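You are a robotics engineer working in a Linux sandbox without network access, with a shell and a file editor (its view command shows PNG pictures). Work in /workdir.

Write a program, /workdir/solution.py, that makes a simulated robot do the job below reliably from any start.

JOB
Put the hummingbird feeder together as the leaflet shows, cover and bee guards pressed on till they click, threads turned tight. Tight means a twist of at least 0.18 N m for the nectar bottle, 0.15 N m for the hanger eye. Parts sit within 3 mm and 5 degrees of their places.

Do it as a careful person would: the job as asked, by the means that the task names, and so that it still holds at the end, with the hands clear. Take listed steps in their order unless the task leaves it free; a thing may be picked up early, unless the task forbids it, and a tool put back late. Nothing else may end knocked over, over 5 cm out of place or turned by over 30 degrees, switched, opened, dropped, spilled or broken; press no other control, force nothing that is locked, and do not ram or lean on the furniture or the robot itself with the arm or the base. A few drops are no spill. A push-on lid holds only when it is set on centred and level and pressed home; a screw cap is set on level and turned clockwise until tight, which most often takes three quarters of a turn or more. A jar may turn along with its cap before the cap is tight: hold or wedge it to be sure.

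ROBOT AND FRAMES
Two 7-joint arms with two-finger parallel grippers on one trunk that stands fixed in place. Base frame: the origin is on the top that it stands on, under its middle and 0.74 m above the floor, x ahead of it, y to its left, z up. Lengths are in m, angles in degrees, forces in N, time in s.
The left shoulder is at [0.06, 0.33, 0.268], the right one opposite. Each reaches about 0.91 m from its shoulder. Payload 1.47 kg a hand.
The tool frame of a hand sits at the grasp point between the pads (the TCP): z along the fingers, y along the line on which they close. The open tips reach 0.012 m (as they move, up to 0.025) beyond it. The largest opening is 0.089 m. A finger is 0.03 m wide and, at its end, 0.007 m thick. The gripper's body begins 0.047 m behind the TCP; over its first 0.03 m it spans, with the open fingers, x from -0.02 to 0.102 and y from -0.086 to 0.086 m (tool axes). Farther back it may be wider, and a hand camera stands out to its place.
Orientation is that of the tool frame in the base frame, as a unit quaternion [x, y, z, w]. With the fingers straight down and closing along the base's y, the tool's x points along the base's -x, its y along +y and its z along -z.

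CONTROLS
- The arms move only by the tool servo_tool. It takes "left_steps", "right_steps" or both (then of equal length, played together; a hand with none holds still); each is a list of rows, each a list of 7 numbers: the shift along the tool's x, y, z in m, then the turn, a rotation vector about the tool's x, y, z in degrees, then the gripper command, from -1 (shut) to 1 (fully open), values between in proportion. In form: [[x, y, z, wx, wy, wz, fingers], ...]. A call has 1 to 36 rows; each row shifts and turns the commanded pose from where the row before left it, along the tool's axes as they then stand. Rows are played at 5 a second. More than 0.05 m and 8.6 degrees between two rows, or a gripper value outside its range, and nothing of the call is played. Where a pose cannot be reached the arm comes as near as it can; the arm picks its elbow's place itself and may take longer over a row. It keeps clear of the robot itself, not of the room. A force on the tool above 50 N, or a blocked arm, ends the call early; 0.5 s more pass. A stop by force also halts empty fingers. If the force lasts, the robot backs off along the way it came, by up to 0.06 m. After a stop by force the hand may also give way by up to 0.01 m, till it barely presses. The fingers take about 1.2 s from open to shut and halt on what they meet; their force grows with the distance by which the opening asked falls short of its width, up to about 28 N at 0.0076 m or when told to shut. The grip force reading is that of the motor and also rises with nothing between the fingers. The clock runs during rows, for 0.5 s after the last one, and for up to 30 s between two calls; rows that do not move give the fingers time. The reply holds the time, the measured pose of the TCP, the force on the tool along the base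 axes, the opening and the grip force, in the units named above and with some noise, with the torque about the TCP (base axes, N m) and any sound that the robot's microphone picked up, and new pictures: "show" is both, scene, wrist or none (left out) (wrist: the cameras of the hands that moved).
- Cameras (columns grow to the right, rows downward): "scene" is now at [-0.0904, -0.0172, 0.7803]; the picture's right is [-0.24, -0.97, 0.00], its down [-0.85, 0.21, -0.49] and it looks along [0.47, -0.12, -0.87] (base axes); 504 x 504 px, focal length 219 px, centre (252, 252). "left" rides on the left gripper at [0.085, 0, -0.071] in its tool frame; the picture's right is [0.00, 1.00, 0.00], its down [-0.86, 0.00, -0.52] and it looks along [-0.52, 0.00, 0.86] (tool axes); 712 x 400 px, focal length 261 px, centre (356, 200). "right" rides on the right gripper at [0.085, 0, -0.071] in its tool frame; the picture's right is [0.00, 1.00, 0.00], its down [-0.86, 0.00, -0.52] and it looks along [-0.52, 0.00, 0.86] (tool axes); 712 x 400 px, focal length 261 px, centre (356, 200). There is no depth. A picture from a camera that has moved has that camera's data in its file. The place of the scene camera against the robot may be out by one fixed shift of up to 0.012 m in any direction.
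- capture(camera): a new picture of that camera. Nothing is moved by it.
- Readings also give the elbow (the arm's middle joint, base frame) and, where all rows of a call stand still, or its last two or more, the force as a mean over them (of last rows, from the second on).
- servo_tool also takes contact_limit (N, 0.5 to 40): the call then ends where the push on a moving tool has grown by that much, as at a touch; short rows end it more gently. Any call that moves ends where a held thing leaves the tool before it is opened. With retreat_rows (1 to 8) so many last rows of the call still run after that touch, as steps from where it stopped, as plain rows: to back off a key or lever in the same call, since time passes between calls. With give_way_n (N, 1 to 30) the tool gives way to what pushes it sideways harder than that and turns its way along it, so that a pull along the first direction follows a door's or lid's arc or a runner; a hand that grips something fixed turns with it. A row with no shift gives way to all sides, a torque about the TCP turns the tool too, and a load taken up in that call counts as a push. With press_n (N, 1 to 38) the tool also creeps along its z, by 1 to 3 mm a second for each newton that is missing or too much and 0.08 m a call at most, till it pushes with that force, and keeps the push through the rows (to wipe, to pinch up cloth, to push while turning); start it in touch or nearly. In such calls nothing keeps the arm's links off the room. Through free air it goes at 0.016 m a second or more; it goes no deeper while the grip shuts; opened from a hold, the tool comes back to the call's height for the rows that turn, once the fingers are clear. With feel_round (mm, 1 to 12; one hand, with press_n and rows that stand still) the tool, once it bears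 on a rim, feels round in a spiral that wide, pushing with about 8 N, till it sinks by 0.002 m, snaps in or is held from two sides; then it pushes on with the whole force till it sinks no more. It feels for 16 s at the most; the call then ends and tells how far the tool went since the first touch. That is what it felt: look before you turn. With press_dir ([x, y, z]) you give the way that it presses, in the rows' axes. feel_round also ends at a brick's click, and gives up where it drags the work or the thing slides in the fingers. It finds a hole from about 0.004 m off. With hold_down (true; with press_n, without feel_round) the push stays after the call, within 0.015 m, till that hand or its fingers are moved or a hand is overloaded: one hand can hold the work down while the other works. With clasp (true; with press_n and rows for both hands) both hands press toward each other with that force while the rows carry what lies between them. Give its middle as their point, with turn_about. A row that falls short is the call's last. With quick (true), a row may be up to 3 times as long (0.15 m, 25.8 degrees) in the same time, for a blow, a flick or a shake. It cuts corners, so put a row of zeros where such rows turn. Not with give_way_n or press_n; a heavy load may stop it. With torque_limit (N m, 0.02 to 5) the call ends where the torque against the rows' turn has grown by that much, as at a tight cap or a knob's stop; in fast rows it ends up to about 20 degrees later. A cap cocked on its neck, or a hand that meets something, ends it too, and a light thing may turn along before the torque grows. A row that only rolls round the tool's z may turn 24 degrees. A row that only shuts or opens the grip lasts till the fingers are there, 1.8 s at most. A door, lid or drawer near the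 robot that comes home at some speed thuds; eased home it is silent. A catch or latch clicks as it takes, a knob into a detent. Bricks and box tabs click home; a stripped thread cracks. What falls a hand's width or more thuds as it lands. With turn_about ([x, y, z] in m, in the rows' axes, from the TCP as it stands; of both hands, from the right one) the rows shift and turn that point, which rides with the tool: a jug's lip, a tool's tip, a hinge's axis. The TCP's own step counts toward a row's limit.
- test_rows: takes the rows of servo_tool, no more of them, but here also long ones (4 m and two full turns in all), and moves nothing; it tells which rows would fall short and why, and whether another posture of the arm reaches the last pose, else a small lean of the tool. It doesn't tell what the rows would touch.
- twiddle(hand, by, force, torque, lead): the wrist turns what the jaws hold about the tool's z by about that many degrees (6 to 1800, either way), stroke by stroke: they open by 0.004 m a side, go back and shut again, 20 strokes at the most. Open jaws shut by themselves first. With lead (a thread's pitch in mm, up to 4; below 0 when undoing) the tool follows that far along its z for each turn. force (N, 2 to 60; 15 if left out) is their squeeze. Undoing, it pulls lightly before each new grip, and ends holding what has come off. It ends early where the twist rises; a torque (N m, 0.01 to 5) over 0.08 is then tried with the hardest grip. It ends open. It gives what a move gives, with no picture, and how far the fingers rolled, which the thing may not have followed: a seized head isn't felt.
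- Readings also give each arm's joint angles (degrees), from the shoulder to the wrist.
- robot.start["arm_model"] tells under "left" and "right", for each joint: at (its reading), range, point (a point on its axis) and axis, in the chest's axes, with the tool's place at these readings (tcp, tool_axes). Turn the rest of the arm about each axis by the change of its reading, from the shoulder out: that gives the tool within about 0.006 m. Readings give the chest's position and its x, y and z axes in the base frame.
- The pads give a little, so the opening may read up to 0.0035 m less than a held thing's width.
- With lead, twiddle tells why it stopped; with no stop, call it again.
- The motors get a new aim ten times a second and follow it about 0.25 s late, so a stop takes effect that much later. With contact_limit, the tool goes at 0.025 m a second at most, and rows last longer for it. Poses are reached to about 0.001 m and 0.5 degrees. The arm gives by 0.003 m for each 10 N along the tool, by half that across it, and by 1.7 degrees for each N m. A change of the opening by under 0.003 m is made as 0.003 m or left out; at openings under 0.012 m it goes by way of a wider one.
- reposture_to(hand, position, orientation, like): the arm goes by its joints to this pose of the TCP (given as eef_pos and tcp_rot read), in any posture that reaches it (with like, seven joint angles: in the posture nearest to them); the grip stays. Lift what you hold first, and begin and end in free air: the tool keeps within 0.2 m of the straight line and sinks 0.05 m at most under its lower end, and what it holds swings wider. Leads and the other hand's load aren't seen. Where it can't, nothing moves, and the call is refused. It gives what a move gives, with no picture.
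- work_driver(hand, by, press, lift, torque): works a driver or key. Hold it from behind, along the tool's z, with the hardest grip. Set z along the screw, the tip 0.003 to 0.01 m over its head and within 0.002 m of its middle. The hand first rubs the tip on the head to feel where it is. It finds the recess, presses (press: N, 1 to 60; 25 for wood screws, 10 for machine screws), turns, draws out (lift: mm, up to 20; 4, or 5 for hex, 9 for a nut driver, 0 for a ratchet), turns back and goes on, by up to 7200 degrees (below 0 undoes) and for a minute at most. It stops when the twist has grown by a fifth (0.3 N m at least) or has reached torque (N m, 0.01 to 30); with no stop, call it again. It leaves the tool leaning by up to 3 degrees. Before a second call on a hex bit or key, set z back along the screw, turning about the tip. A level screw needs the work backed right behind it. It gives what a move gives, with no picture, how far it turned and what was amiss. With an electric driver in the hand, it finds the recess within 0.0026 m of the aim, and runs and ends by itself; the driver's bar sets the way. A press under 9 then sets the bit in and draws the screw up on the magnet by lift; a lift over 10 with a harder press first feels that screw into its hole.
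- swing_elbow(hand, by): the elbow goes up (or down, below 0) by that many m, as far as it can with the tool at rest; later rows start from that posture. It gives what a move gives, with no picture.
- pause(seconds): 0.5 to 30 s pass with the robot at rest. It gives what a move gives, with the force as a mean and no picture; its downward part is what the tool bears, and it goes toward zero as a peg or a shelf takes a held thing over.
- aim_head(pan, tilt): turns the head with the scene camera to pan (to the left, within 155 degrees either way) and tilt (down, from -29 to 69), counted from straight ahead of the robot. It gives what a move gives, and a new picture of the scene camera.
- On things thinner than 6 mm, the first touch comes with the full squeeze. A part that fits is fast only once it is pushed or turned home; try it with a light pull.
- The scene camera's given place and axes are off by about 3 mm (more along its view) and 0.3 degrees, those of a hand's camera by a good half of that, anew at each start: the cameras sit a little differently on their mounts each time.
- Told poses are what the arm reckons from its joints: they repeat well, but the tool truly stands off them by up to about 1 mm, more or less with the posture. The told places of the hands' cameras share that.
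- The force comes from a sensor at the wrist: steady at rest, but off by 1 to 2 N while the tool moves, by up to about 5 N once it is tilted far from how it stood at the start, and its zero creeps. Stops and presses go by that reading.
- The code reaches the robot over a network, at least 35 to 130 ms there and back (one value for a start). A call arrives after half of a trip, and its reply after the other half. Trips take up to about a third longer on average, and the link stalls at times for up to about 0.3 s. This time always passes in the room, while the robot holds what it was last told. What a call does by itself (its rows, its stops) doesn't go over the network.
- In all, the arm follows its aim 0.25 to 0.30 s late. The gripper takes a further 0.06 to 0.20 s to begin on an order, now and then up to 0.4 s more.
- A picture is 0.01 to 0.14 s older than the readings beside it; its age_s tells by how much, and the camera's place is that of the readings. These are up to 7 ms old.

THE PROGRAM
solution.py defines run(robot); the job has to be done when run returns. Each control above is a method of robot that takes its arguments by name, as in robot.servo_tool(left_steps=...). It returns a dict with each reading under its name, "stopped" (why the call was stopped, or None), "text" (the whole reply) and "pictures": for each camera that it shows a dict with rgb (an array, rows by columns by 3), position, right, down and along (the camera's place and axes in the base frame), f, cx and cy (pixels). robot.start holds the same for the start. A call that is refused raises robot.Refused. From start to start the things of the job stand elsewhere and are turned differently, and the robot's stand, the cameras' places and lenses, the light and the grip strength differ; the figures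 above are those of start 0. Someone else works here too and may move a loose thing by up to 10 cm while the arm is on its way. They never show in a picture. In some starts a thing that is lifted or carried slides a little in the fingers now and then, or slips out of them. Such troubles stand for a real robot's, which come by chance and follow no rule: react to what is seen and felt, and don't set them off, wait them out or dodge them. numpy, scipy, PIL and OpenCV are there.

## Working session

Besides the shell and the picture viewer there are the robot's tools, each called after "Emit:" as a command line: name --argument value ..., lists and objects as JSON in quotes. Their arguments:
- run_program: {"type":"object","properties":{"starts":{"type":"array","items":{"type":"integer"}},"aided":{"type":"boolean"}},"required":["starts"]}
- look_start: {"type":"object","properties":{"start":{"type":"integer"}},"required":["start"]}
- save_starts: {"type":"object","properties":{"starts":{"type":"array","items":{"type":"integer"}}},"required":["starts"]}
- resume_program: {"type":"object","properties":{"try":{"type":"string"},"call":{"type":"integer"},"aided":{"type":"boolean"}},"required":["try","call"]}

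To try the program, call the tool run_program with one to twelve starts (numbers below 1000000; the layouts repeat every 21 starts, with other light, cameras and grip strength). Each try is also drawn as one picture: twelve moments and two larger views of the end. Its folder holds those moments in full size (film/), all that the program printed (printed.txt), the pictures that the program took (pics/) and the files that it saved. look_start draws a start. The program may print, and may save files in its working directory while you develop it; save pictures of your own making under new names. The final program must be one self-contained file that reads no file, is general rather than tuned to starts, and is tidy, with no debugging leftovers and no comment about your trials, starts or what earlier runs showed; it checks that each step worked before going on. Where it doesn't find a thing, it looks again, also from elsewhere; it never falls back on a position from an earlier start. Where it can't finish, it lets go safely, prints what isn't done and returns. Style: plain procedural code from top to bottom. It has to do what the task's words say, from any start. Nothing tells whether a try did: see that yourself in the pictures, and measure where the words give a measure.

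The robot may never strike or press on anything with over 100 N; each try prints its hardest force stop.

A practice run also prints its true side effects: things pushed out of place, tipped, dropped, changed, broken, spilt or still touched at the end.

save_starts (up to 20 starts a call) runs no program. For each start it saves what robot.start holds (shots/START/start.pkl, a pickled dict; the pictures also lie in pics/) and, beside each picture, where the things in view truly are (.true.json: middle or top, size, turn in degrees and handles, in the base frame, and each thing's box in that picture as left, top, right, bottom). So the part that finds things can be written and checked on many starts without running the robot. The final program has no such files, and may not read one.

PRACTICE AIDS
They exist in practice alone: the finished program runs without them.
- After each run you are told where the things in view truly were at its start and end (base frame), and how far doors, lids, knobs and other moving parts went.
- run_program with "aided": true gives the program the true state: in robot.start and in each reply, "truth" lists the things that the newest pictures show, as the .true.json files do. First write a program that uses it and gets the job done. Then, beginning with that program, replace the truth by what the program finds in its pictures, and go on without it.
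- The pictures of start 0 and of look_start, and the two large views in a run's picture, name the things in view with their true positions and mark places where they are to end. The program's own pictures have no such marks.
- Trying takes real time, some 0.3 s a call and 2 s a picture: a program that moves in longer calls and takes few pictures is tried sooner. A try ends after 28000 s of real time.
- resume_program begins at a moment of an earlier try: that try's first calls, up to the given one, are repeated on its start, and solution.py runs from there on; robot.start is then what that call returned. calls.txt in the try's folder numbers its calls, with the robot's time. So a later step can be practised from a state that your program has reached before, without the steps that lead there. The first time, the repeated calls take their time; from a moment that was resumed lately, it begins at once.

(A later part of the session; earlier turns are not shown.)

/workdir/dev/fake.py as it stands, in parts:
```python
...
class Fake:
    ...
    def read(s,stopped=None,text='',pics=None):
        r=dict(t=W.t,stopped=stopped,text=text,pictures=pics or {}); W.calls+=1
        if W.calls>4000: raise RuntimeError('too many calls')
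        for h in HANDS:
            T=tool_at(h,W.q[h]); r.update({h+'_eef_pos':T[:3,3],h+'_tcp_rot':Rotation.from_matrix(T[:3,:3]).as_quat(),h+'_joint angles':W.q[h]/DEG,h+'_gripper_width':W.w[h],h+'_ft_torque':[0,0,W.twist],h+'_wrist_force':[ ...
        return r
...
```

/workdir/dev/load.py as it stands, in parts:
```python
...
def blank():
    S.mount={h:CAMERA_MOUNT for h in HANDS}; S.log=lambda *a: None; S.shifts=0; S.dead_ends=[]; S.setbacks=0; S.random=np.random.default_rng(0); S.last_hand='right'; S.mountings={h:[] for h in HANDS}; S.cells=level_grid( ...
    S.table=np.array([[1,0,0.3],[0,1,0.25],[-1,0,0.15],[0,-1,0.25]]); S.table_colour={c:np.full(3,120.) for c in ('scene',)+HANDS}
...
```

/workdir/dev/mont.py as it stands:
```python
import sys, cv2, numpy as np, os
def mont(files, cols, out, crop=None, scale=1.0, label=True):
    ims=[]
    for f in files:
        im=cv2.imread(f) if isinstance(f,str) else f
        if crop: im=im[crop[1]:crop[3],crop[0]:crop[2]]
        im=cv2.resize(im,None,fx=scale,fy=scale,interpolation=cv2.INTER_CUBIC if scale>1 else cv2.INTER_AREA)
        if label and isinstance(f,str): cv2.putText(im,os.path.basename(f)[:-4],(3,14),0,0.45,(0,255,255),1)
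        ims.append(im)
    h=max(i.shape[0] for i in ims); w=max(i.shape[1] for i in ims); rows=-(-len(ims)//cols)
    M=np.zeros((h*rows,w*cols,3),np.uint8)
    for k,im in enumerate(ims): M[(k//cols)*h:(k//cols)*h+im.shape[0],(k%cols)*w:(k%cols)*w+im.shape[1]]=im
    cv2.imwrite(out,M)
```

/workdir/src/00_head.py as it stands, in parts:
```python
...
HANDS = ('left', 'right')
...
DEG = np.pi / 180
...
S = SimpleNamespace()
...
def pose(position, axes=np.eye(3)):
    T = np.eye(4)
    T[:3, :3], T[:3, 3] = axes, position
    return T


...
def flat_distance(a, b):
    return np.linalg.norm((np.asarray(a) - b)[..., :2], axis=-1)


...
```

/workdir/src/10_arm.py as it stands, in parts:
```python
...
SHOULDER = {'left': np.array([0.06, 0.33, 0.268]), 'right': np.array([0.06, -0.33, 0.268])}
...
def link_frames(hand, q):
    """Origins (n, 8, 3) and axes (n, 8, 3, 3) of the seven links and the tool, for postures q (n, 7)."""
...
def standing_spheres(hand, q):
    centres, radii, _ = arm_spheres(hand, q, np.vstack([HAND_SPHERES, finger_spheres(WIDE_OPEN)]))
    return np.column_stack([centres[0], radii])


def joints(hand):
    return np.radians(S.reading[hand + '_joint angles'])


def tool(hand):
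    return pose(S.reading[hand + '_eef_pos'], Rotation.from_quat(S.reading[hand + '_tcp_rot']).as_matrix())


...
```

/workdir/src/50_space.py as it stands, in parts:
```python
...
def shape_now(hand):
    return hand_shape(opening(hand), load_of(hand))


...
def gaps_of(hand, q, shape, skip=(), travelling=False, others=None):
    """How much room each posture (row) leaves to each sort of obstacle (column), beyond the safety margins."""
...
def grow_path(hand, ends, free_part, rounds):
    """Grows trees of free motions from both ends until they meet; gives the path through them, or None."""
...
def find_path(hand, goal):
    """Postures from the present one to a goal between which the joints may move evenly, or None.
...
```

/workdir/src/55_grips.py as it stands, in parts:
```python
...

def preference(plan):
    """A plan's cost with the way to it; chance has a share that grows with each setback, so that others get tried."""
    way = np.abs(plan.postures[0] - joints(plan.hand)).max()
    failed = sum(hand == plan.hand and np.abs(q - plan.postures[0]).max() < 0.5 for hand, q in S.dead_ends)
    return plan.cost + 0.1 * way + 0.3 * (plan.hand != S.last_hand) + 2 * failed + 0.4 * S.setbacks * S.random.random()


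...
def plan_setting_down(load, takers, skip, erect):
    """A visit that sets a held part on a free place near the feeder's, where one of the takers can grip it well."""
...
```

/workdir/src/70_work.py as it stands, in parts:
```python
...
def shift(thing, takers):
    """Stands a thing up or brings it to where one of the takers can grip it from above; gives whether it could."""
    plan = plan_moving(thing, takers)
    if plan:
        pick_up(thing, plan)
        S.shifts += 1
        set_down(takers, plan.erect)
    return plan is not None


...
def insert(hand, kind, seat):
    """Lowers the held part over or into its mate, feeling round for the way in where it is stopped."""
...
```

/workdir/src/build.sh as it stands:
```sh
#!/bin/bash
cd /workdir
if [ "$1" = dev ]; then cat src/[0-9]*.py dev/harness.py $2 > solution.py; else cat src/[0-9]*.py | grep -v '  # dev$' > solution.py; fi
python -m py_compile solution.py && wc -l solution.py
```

```bash
cd /workdir; tail -60 tmp/fake/16.txt | cut -c1-170 | head -40; cat src/50_space.py
```

```text
  601 > follow right 1 [ -81  -28   61  152 -145  -47 -138]
  613 > put_on moat right
  613 > follow right 3 [ 52 -59   0 154   0  84   4]
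  639 > mount eye =====
  639 > shift eye [0.07 0.17 0.01]
  639 > pick_up eye [0.07 0.17] left lean 57 cost 1.97 [-155   56  -76  132   18   88  140]
  640 > follow left 3 [-155   56  -76  132   18   88  140]
  646 HIT fixed left -0.00 [-0.02  0.11  0.1 ]
  650 HIT fixed left -0.00 [-0.02  0.11  0.1 ]
  651 HIT fixed left -0.00 [0.04 0.16 0.07]
  657 > set_down ['left', 'right'] True
  657 SETBACK no free way for the left arm
  657 > recover
  657 > set_down ['left'] True
  657 > follow right 1 [ 52 -52   0 152   0  80   4]
  657 SETBACK no free way for the left arm
  657 > recover
  657 > set_down ['left'] True
  657 > follow right 2 [154 -43   0 111   0 112   4]
  661 SETBACK no free way for the left arm
  661 > recover
  661 > set_down ['left'] True
  661 SETBACK no free way for the left arm
  661 > recover
  661 > set_down ['left'] True
  661 SETBACK no free way for the left arm
  661 > recover
  661 > set_down ['left'] True
  661 SETBACK no free way for the left arm
  661 > recover
  661 > set_down ['left'] True
  661 > follow right 1 [168 -43   0 111   0 112   4]
  662 SETBACK no free way for the left arm
  662 > recover
  662 > set_down ['left'] True
  662 SETBACK no free way for the left arm
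  662 > recover
  662 > set_down ['left'] True
  662 > follow right 1 [168 -43   0 111   0 112   4]
  662 SETBACK no free way for the left arm
# ---------------------------------------------------------------- free space and paths

SILL_HEIGHT = 0.37
TRAVEL_FLOOR = 0.06
JOINT_WEIGHT = np.array([1.3, 1.3, 1, 1, 0.5, 0.5, 0.4])


def hand_shape(width, load=None):
    """The spheres that ride on a tool: gripper, fingers at an opening, and a part that is held."""
    spheres = [HAND_SPHERES, finger_spheres(width)]
    if load is not None:
        points = carried(load.pose, np.vstack(SOLIDS[load.kind])[::4])
        spheres.append(np.column_stack([points, np.full(len(points), 1e-4)]))
    return np.vstack(spheres)


def load_of(hand):
    return S.held if S.held is not None and S.held.hand == hand else None


def shape_now(hand):
    return hand_shape(opening(hand), load_of(hand))


def posts(skip=()):
    """The things on the table as upright cylinders (x, y, radius, top)."""
    found = [np.array([9., 9, 0, 0])]
    for thing in S.things:
        kind, T = thing.kind, thing.pose
        if any(thing is other for other in skip):
            continue
        if not stands(T):
            found += [np.r_[carried(T, z * UP)[:2], RADIUS[kind], 2 * LYING_HEIGHT[kind]]
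                      for z in np.linspace(0.1, 0.9, 5) * HEIGHT[kind]]
            continue
        for piece, place in [(kind, np.eye(4))] + (S.mounted if kind == 'basin' else []):
            x, y, z = (T @ place)[:3, 3]
            found.append(np.array([x, y, RADIUS[piece], z + HEIGHT[piece]]))
    return np.array(found)


def sphere_gaps(centres, radii, spheres):
    """The least gap between each set of spheres (n, m) and some other spheres."""
    a, b = centres.astype(np.float32), spheres[:, :3].astype(np.float32)
    squared = (a ** 2).sum(axis=-1)[..., None] - 2 * a @ b.T + (b ** 2).sum(axis=-1)
    return ((np.sqrt(np.maximum(squared, 0)) - spheres[:, 3].astype(np.float32)).min(axis=-1) - radii).min(axis=-1)


def wall_gaps(points):
    """How far points are from the walls that may stand by the table's ends, and from the window behind the leaflet."""
    inside = S.table[:, 2] - points[..., :2] @ S.table[:, :2].T
    back = 1 + 2 * np.argmin(S.table[1::2, 2] - S.table[1::2, :2] @ S.leaflet[:2, 3])
    off_sill = np.maximum(np.abs(points[..., 2] - SILL_HEIGHT) - 0.03, 0)
    sill = np.hypot(np.maximum(inside[..., back] - 0.005, 0), off_sill)
    return np.minimum(sill, (inside + np.roll([0.02, 0.05, 0.35, 0.05], back)).min(axis=-1))


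def gaps_of(hand, q, shape, skip=(), travelling=False, others=None):
    """How much room each posture (row) leaves to each sort of obstacle (column), beyond the safety margins."""
    centres, radii, link = arm_spheres(hand, q, shape)
    moving, outer, on_tool, margin = link > 0, link > 3, link == 7, 0.015 if travelling else 0.0
    faces = leaflet_faces(S.leaflet)
    leaflet = (centres[:, moving] @ faces[:, :3].T + faces[:, 3]).max(axis=-1) - radii[moving] - 0.015
    above = centres[..., 2] - radii
    floor = above - TRAVEL_FLOOR if travelling else np.where(radii > 0.01, above - 0.004, 20 * (above + 0.0015))
    x, y, radius, top = posts(skip).T
    beside = np.hypot(centres[:, outer, :1] - x, centres[:, outer, 1:2] - y) - radius
    things = np.hypot(np.maximum(beside, 0), np.maximum(centres[:, outer, 2:] - top, 0)).min(axis=-1) - radii[outer]
    own_base = flat_distance(FIXED_SPHERES[:, :2], SHOULDER[hand][:2]) < 0.1
    upper_arm = np.linalg.norm(centres[:, on_tool, None] - centres[:, None, link < 3], axis=-1) - radii[link < 3]
    gaps = [(wall_gaps(centres[:, moving]) - radii[moving]).min(axis=1), leaflet.min(axis=1), floor.min(axis=1),
            things.min(axis=1) - margin, (upper_arm.min(axis=-1) - radii[on_tool]).min(axis=1) - 0.01,
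            sphere_gaps(centres[:, moving], radii[moving], FIXED_SPHERES[~own_base]) - max(margin, 0.005),
            sphere_gaps(centres[:, outer], radii[outer], FIXED_SPHERES[own_base]) - max(margin, 0.005)]
    return np.column_stack(gaps + ([] if others is None else [sphere_gaps(centres, radii, others) - 0.03]))


def clearance(hand, q, shape, skip=(), travelling=False):
    """The least room that each posture leaves; below zero it must not be taken."""
    return gaps_of(hand, q, shape, skip, travelling).min(axis=1)


def strain(q):
    """How awkward postures are: near a joint's stop, stretched out, or twisted out of the upright plane."""
    room = np.minimum(q - JOINT_MIN, JOINT_MAX - q).min(axis=-1)
    return (np.where((room < 6 * DEG) | (q[..., 3] < 34 * DEG), np.inf, 0) + 3 * np.maximum(0.35 - room, 0)
            + 2 * np.maximum(1.0 - q[..., 3], 0) + 3 * np.maximum(0.35 - np.abs(q[..., 5]), 0)
            + (0.3 * np.sin(q[..., [2, 4]]) ** 2 + 0.2 * np.abs(q[..., [2, 4]])).sum(axis=-1))


def poses_between(A, B, step, turn):
    """Evenly spaced poses after A up to B."""
    rotation = Rotation.from_matrix(A[:3, :3].T @ B[:3, :3]).as_rotvec()
    n = int(max(np.linalg.norm(B[:3, 3] - A[:3, 3]) / step, np.linalg.norm(rotation) / turn) - 1e-6) + 1
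    return [pose(A[:3, 3] + (B[:3, 3] - A[:3, 3]) * k / n, A[:3, :3] @ Rotation.from_rotvec(rotation * k / n).as_matrix())
            for k in range(1, n + 1)]


def track(hand, q, stops):
    """The postures (n, steps, 7) that postures q at the first stop pass through as the tool visits the others."""
    passed = [q]
    for A, B in zip(stops, stops[1:]):
        for T in poses_between(A, B, 0.06, 31 * DEG):
            passed.append(steered(hand, passed[-1], T))
    return np.stack(passed, axis=1)


def plan_visit(hand, stops, shape, skip=(), start=None):
    """The best way through a list of tool poses: its cost and its postures, or None."""
    if np.linalg.norm(np.array(stops)[:, :3, 3] - SHOULDER[hand], axis=1).max() > 0.93:
        return None
    if start is None:
        family = postures_for(hand, stops[0])
        family = family[np.argsort(strain(family))][:(strain(family) < 4).sum()]
        elbows = np.round(link_frames(hand, family)[0][:, 3] / 0.06) if len(family) else np.zeros((0, 3))
        arrivals = family[np.sort(np.unique(elbows, axis=0, return_index=True)[1])[:6]]
    else:
        arrivals = start[None]
    if not len(arrivals):
        return None
    ways = track(hand, arrivals, stops)
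    costs = strain(ways[:, start is not None:]).max(axis=1)
    for k in np.argsort(costs)[:np.isfinite(costs).sum()]:
        room = gaps_of(hand, ways[k], shape, skip)
        if start is not None:
            room = room[1:] - np.minimum(room[0], 0)
        if room.min() >= 0:
            tightness = np.interp(room.min(), [0, 0.008, 0.027], [1.6, 0.6, 0])
            return SimpleNamespace(hand=hand, stops=stops, postures=ways[k], cost=costs[k] + tightness)
    return None


def upright_postures(hand):
    """Postures all round the shoulder with the arm in an upright plane and the fingers down."""
    found = []
    for reach in (0.2, 0.28, 0.37, 0.48, 0.6):
        for z in (0.12, 0.18, 0.26, 0.36, 0.47):
            family = postures_for(hand, pose(SHOULDER[hand] * [1, 1, 0] + [reach, 0, z], tool_axes(0)))
            family = family[(np.abs(family[:, [0, 2, 4, 6]]).max(axis=1) < 0.02) & np.isfinite(strain(family))]
            found += [q + np.eye(7)[0] * swing * DEG for q in family[:1] for swing in range(-168, 169, 14)]
    return np.array(found)


def with_rolls(postures, rolls):
    return np.vstack([np.column_stack([postures[:, :6], np.full(len(postures), roll)]) for roll in rolls])


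def joint_line(a, b, step=0.04):
    return np.linspace(a, b, 2 + int(np.abs((b - a) * JOINT_WEIGHT).max() / step))


def along_path(path, step):
    return np.vstack([path[0]] + [joint_line(a, b, step)[1:] for a, b in zip(path, path[1:])])


def way_tester(hand, ends, headroom=None):
    """A function that tells how far the even motion between two postures is free, and whether all of it is.

    The wrist has to stay off the first joint's axis. With a headroom, the tool has to stay over the table and may
    rise only by so much above the higher end. Near the two ends of a journey the way may be as tight as it is there."""
    shape, others = shape_now(hand), standing_spheres(OTHER[hand], joints(OTHER[hand]))

    def gaps(q):
        wrist, place = link_frames(hand, q)[0][:, [5, 7]].transpose(1, 0, 2)
        room = [gaps_of(hand, q, shape, travelling=True, others=others), flat_distance(wrist, SHOULDER[hand]) - 0.11]
        return np.column_stack(room + ([inside_table(place) - 0.02, top + headroom - place[:, 2]] if headroom else []))

    def free_part(a, b):
        line = joint_line(a, b)
        for k in range(0, len(line), 20):
            q = line[k:k + 20]
            nearness = np.clip(2 - np.abs((q[:, None] - ends) * JOINT_WEIGHT).max(axis=-1) / 0.4, 0, 1)
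            blocked = (gaps(q) < (nearness[..., None] * tightness).min(axis=1) - 0.002).any(axis=1)
            if blocked.any():
                return line[:k + blocked.argmax()], False
        return line, True

    top = link_frames(hand, ends)[0][:, 7, 2].max()
    tightness = np.minimum(gaps(ends), 0)
    return free_part


def random_posture(hand, near):
    if S.random.random() < 0.5:
        q = near + S.random.normal(0, S.random.choice([0.15, 0.5, 1]), 7) / JOINT_WEIGHT
    else:
        q = np.r_[S.random.choice(S.upright[hand])[:6] + S.random.normal(0, 0.15, 6), near[6]]
    return np.clip(q, np.maximum(JOINT_MIN + 7 * DEG, [-9, -55 * DEG, -9, 35 * DEG, -9, -9, -9]), JOINT_MAX - 7 * DEG)


def grow_path(hand, ends, free_part, rounds):
    """Grows trees of free motions from both ends until they meet; gives the path through them, or None."""
    trees = [[[q]] for q in ends]

    def grow(tree, aim):
        branch = tree[np.linalg.norm((np.array([path[-1] for path in tree]) - aim) * JOINT_WEIGHT, axis=1).argmin()]
        line, whole = free_part(branch[-1], aim)
        tree += [branch + [q] for q in line[:0 if whole else 2:-7][::-1]]
        return whole

    for _ in range(rounds):
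        small, large = sorted(trees, key=len)
        size = len(small)
        grow(small, random_posture(hand, small[S.random.integers(size)][-1]))
        if len(small) > size and grow(large, small[-1][-1]):
            return np.array(trees[0][-1] + trees[1][-1][-2::-1])
    return None


def straightened(path, free_part):
    """A path with its corners cut and with no joint moving more than it has to."""
    for _ in range(4):
        dense, k = along_path(path[::-1], 0.35), 0
        path = [dense[0]]
        while k < len(dense) - 1:
            k = next(j for j in range(len(dense) - 1, k, -1) if j == k + 1 or free_part(dense[k], dense[j])[1])
            path.append(dense[k])
        path = np.array(path)
        gone = np.r_[0, np.linalg.norm(np.diff(path, axis=0), axis=1).cumsum()]
        for joint in range(7):
            even = path.copy()
            even[:, joint] = np.interp(gone, gone[[0, -1]], path[[0, -1], joint])
            if all(free_part(a, b)[1] for a, b in zip(even, even[1:])):
                path = even
    return path


def find_path(hand, goal):
    """Postures from the present one to a goal between which the joints may move evenly, or None.

    With a part in the hand the path keeps low and over the table where it can."""
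    ends = np.array([joints(hand), goal])
    for headroom in (0.1, 0.25, None) if load_of(hand) else (None, None):
        free_part = way_tester(hand, ends, headroom)
        if free_part(*ends)[1]:
            return ends
        path = grow_path(hand, ends, free_part, 400)
        if path is not None:
            return straightened(path, free_part)
    return None


def hops(hand, a, b):
    """An even joint motion cut into pieces along which the tool neither sags, swings wide nor tips its load far."""
    places, axes = (frames[:, 7] for frames in link_frames(hand, np.linspace(a, b, 13)))
    run = places[-1] - places[0]
    along = np.clip((places - places[0]) @ run / (run @ run + 1e-9), 0, 1)
    swing = np.linalg.norm(places - places[0] - along[:, None] * run, axis=1).max()
    sag = places[[0, -1], 2].min() - places[:, 2].min()
    tips = load_of(hand) is not None and (axes[:, 2] @ axes[0, 2]).min() < np.cos(35 * DEG)
    if swing < 0.12 and sag < 0.02 and not tips and np.abs(b - a).max() < 170 * DEG:
        return [b]
    return hops(hand, a, (a + b) / 2) + hops(hand, (a + b) / 2, b)
```

```bash
cd /workdir; cat dev/snap.py | head -30; cat > tmp/t16.py <<'E'
exec(open('/workdir/dev/load.py').read())
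blank(); vars(S).update(pickle.load(open('/workdir/tmp/fake/16_2.pkl','rb')))
for h in HANDS: print(h,joints(h)/DEG,tool(h)[:3,3])
print(S.table, S.leaflet[:3,3]); print([(t.kind,t.pose[:3,3]) for t in S.things])
h='left'
print(gaps_of(h,joints(h),shape_now(h),travelling=True,others=standing_spheres('right',joints('right'))))
for k in range(3):
    plan=plan_setting_down(S.held,['left'],[],True); q=plan.postures[0]; print(q/DEG,plan.place[:3,3])
    ends=np.array([joints(h),q]); print(flat_distance(link_frames(h,ends)[0][:,5],SHOULDER[h]))
    t=time.time(); p=find_path(h,q); print(None if p is None else p/DEG,time.time()-t)
    S.dead_ends.append((h,q))
E
python tmp/t16.py
```

```text
exec(open('/workdir/dev/load.py').read())
import copy, os
_C={}
def snaps(run):
    run=sorted(glob.glob('/workdir/runs/%s*'%run))[0] if not os.path.isdir(run) else run
    if run not in _C: a=pickle.load(open(run+'/snap.pkl','rb')); _C[run]=[x for x in a if x['n']>0]; _C[run,'sb']=[x for x in a if x['n']<0]
    return run,_C[run]
def png(run,n):
    run,s=snaps(run); return sorted(glob.glob(run+'/pics/*.png'),key=lambda f:int(os.path.basename(f).split('_')[0]))[-len(s):][n-1]
def restore(run,n,log=False):
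    r,s=snaps(run); x=s[n-1]; up=getattr(S,'upright',None); blank()
    vars(S).update(copy.deepcopy(x['state'])); S.reading=x['reading']
    S.cells=level_grid(np.zeros(3),1.2,0.025).reshape(-1,3); S.cells=S.cells[inside_table(S.cells)>0.01]
    if len(S.seen)!=len(S.cells): S.seen=np.zeros(len(S.cells),bool)
    S.log=(lambda *a: print(*a)) if log else (lambda *a:None); S.check=lambda *a:None
    S.upright=up or {h:upright_postures(h) for h in HANDS}
    pic=dict(x['pic']); pic['rgb']=cv2.imread(png(run,n))[...,::-1].copy()
    v=read_view(x['cam'],pic); v.raw=pic['rgb']; v.truth=x['truth']
    return v
def at_setback(run,k):
    r,s=snaps(run); x=_C[r,'sb'][k]; blank(); vars(S).update(copy.deepcopy(x['state'])); S.reading=x['reading']; S.check=lambda *a:None; S.upright={h:upright_postures(h) for h in HANDS}
left [-142.216   53.763  -86.305  149.807   16.185   82.51   138.093] [0.044 0.157 0.107]
right [ 52.44  -52.458  -0.453 152.307  -0.358  80.143   4.229] [ 0.2   -0.152  0.259]
[[ 0.     1.     0.54 ]
 [-1.     0.     0.435]
 [-0.    -1.     0.94 ]
 [ 1.    -0.     0.395]] [-0.154 -0.433  0.   ]
[('basin', array([ 0.2  , -0.152,  0.   ]))]
[[0.095 0.218 0.015 0.214 0.067 0.024 0.069 0.219]]
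[139.625  49.259 -16.464  64.125   5.493 100.433 -13.5  ] [-0.25  -0.075  0.   ]
[0.294 0.6  ]
None 3.8275861740112305
[139.811  25.384   0.053 101.626   0.991  85.977   1.5  ] [-0.25   0.075  0.   ]
[0.294 0.493]
None 3.780198097229004
[130.243   3.998  28.754 134.951 -40.481  58.595 -48.   ] [-0.25   0.075  0.   ]
[0.294 0.355]
[[-142.216   53.763  -86.305  149.807   16.185   82.51   138.093]
 [-131.687   15.251  -70.027  143.185    4.644   89.126  117.937]
 [ -75.453  -54.473  -34.675  173.862   -1.875   72.845   72.57 ]
 [ 107.74   -52.892    8.549  173.447   -5.264   77.533  -10.489]
 [ 130.243    3.998   28.754  134.951  -40.481   58.595  -48.   ]] 4.051423072814941
```

```bash
cd /workdir; cat > tmp/e2.py <<'E'
import sys; sys.path.insert(0,'dev'); from ed import *
rep('''def preference(plan):
''','''def failures(plan):
    """How often no way was found to about the posture that a plan begins with."""
    return sum(hand == plan.hand and np.abs(q - plan.postures[0]).max() < 0.5 for hand, q in S.dead_ends)


def preference(plan):
''')
rep('''    failed = sum(hand == plan.hand and np.abs(q - plan.postures[0]).max() < 0.5 for hand, q in S.dead_ends)
    return plan.cost + 0.1 * way + 0.3 * (plan.hand != S.last_hand) + 2 * failed + 0.4 * S.setbacks * S.random.random()
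''','''    chance = 0.4 * S.setbacks * S.random.random()
    return plan.cost + 0.1 * way + 0.3 * (plan.hand != S.last_hand) + 2 * failures(plan) + chance
''')
rep('''            if plan:
                plan.place = place
''','''            if plan and not failures(plan):
                plan.place = place
''')
rep('''        path = grow_path(hand, ends, free_part, 400)
''','''        path = grow_path(hand, ends, free_part, 400 * (1 + min(len(S.dead_ends), 3)))
''')
E
python tmp/e2.py; cd dev; (time python fake.py 16 20 21 37 59 73 95) 2>&1 | cut -c1-260; cd ..; python tmp/t_fl.py 2>&1 | tail -15
```

```text
16 ok n=15 t=743 cpu=51 high=0.32 shifts=4 search=0 {'fixed': -0.003} {'the flower needs another grip': 1, 'no free way for the left arm': 1}
20 ok n=15 t=664 cpu=36 high=0.27 shifts=3 search=0  {'no free way for the left arm': 1}
21 FAIL n=12 t=500 cpu=106 high=0.18 shifts=29 search=0  {'the bottle is out of reach': 12}
37 ok n=15 t=978 cpu=127 high=0.43 shifts=7 search=3 {'fixed': 0, 'other': -0.022} {'the basin slipped': 1, 'the flower needs another grip': 1, 'the bottle slipped': 1, 'the moat slipped': 1, 'no free way for the left arm': 2, 'the eye slipped': 1}
59 FAIL n=0 t=52 cpu=28 high=0.00 shifts=12 search=0  {'the basin is out of reach': 12}
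73 FAIL n=0 t=892 cpu=57 high=0.00 shifts=0 search=12  {'the basin is nowhere to be seen': 12}
95 FAIL n=0 t=104 cpu=93 high=0.21 shifts=17 search=0  {'the ring is out of reach': 12}

real	4m36.095s
user	8m18.442s
sys	0m0.520s
real [('scene', 187), ('hand', 746)]
on [('scene', 0), ('hand', 0)]
ghost [('scene', 1), ('hand', 0)]
miss [('scene', 2), ('hand', 2)]
```

```bash
cd /workdir; src/build.sh dev; cat dev/harness.py; cat dev/lg.sh
```

```text
2202 solution.py


# ================================================================ development harness
import pickle, copy, time, traceback, os
_SHORT={'feeder basin':'basin','perch ring':'ring','feeder flower':'flower','ant moat':'moat','feeder cover':'cover','bee guard':'guard','nectar bottle':'bottle','hanger eye':'eye','leaflet':'leaflet'}
_LOG=open('log.txt','w'); _SNAP=[]; _TR={'list':[]}; _N={'pic':0,'call':0}
def _fmt(x):
    if isinstance(x,np.ndarray): return np.array2string(x,precision=1 if np.abs(x).max(initial=0)>9 else 2,suppress_small=True,max_line_width=200,separator=',').replace(' ','')
    if isinstance(x,(float,np.floating)): return '%.3g'%x if abs(x)<10 else '%.1f'%x
    if isinstance(x,(list,tuple)): return '('+' '.join(map(_fmt,x))+')'
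    return str(x)
def _log(*a):
    print('%6.1f c%d p%d'%(S.reading['t'],_N['call'],_N['pic']),*map(_fmt,a),file=_LOG,flush=True)
def _near(kind,p):
    c=[t for t in _TR['list'] if _SHORT.get(t['name'])==kind]
    return min(c,key=lambda t:np.linalg.norm(np.array(t['centre'])-p)) if c else None
def _check(what,x):
    if what in('gripped',): _log(what,x.kind,'w',opening(S.last_hand)/MM,'tcp',tool(S.last_hand)[:3,3]/MM,'F',S.reading[S.last_hand+'_grasp_force'])
    if what=='load':
        p=middle_of(x.kind,tool(x.hand)@x.pose); t=_near(x.kind,p)
        if t: _log('   true-believed load (tool axes)',(np.array(t['centre'])-p)@tool(x.hand)[:3,:3]/MM,'tilt',t.get('tilt'))
    if what=='feeder':
        t=_near('basin',x[:3,3]); c=_near('cover',x[:3,3])
        if t: _log('   true-believed feeder',(np.array(t['centre'])-x[:3,3])[:2]/MM, 'cover' ,c and (np.array(c['centre'])-x[:3,3])[:2]/MM, c and wrapped((c['yaw']+90)*DEG-yaw_of(x[:3,0]),FIFTH)/DEG)
    if what=='hover':
        h=S.held.hand; _log('hover err',((tool(h)@S.held.pose)-x)[:2,3]/MM)
S.log=_log; S.check=_check
_CALLS=[]; _KNOWN=[]
def _news():
    b=_near('basin',np.zeros(3))
    for t in _TR['list']:
        k=_SHORT.get(t['name']); p=np.array(t['centre'])
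        if k is None or any(k==a and np.linalg.norm(p-q)<0.006 for a,q in _KNOWN): continue
        if S.held is not None and k==S.held.kind and np.linalg.norm(p-tool(S.held.hand)[:3,3])<0.12: continue
        _KNOWN.append((k,p)); on=b is not None and k!='basin' and flat_distance(p,b['centre'])<0.05 and (t.get('tilt') or 0)<3
        if getattr(S,'begun',0) and not on: _log('NEW',k,p/MM,'tilt',t.get('tilt'))
class _Robot:
    def __init__(self,r): self.r=r; self.start=r.start; self.Refused=r.Refused
    def __getattr__(self,n):
        f=getattr(self.r,n)
        def call(**k):
            _N['call']+=1; out=f(**k)
            if out.get('truth') is not None and out.get('pictures'): _TR['list']=out['truth']; _news()
            if 'left_joint angles' in out: _CALLS.append((n,k,{a:b for a,b in out.items() if a not in('pictures','truth')}))
            if out.get('stopped') and 'as was asked' not in out['stopped'] and 'amount asked' not in out['stopped']: _log('STOP',n,out['stopped'])
            if S.held is not None and 'left_gripper_width' in out:
                w=out[S.held.hand+'_gripper_width']
                if abs(w-_N.get('w',w))>0.0008 and _N.get('id')==id(S.held): _log('WIDTH',n,_N['w']/MM,w/MM)
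                _N['w']=w; _N['id']=id(S.held)
            for l in out.get('text','').split('\n'):
                if 'heard' in l or 'short' in l: _log('TEXT',l[:200])
            for cam,p in (out.get('pictures') or {}).items():
                _N['pic']+=1; p['_n']=_N['pic']
                rd={a:b for a,b in (out if 't' in out and 'left_eef_pos' in out else S.reading).items() if a not in('pictures','text','truth')}
                st={a:copy.deepcopy(b) for a,b in vars(S).items() if a not in('robot','log','check','reading','upright','cells','random')}
                _SNAP.append(dict(n=_N['pic'],call=_N['call'],cam=cam,pic={a:b for a,b in p.items() if a!='rgb'},reading=rd,state=st,truth=out.get('truth')))
            return out
        return call
def _wrap(name,show):
    f=globals()[name]
    def g(*a,**k):
        _log('>',name,*show(*a,**k)); S.begun=getattr(S,'begun',0) or name=='mount'
        try: return f(*a,**k)
        except Setback as e:
            if not getattr(e,'told',0): _log('SETBACK',e); e.told=1; _SNAP.append(dict(n=-1,state={a:copy.deepcopy(b) for a,b in vars(S).items() if a not in('robot','log','check','upright','reading')},reading={a:b for a,b in S.reading.items() if a!='pictures'}))
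            raise
    globals()[name]=g
_wrap('pick_up',lambda t,p:(t.kind,t.pose[:2,3],p.hand,'lean',p.lean,'cost',p.cost,p.postures[0]/DEG))
_wrap('set_down',lambda t,e:(list(t),e)); _wrap('put_on',lambda:(S.held.kind,S.held.hand)); _wrap('search',lambda k:(k,)); _wrap('mount',lambda k:(k,'=========',[(t.kind[:2],*np.round(t.pose[:2,3]*100).astype(int).tolist()) for t in S.things] if not S.mounted else '')); _wrap('recover',lambda:()); _wrap('clear_round',lambda t:(t.kind,)); _wrap('look_closer',lambda t:(t.kind,t.pose[:2,3])); _wrap('shift',lambda t,h:(t.kind,))
_wrap('follow',lambda h,p:(h,len(p)-1,p[-1]/DEG))
_run=run
def run(robot):
    t0=time.process_time()
    try: _run(_Robot(robot))
    except Exception:
        print(traceback.format_exc()[-1500:]); print(traceback.format_exc(),file=_LOG)
    _log('END cpu',time.process_time()-t0); print('t',S.reading['t'],'calls',_N['call'],'pics',_N['pic'],'cpu %.0f'%(time.process_time()-t0))
    pickle.dump(_SNAP,open('snap.pkl','wb')); pickle.dump(_CALLS,open('calls.pkl','wb'))
#!/bin/bash
# lg.sh run from to
f=$(ls -d /workdir/runs/$1* | head -1)/log.txt
awk -v a=${2:-0} -v b=${3:-99999} '$1>=a && $1<=b' $f | grep -v -E "${4:-hover err|believed feeder|dots fit|feeder outline|> recover|TEXT heard: snap}" | cut -c1-${5:-170} | sed 's/  */ /g'
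```

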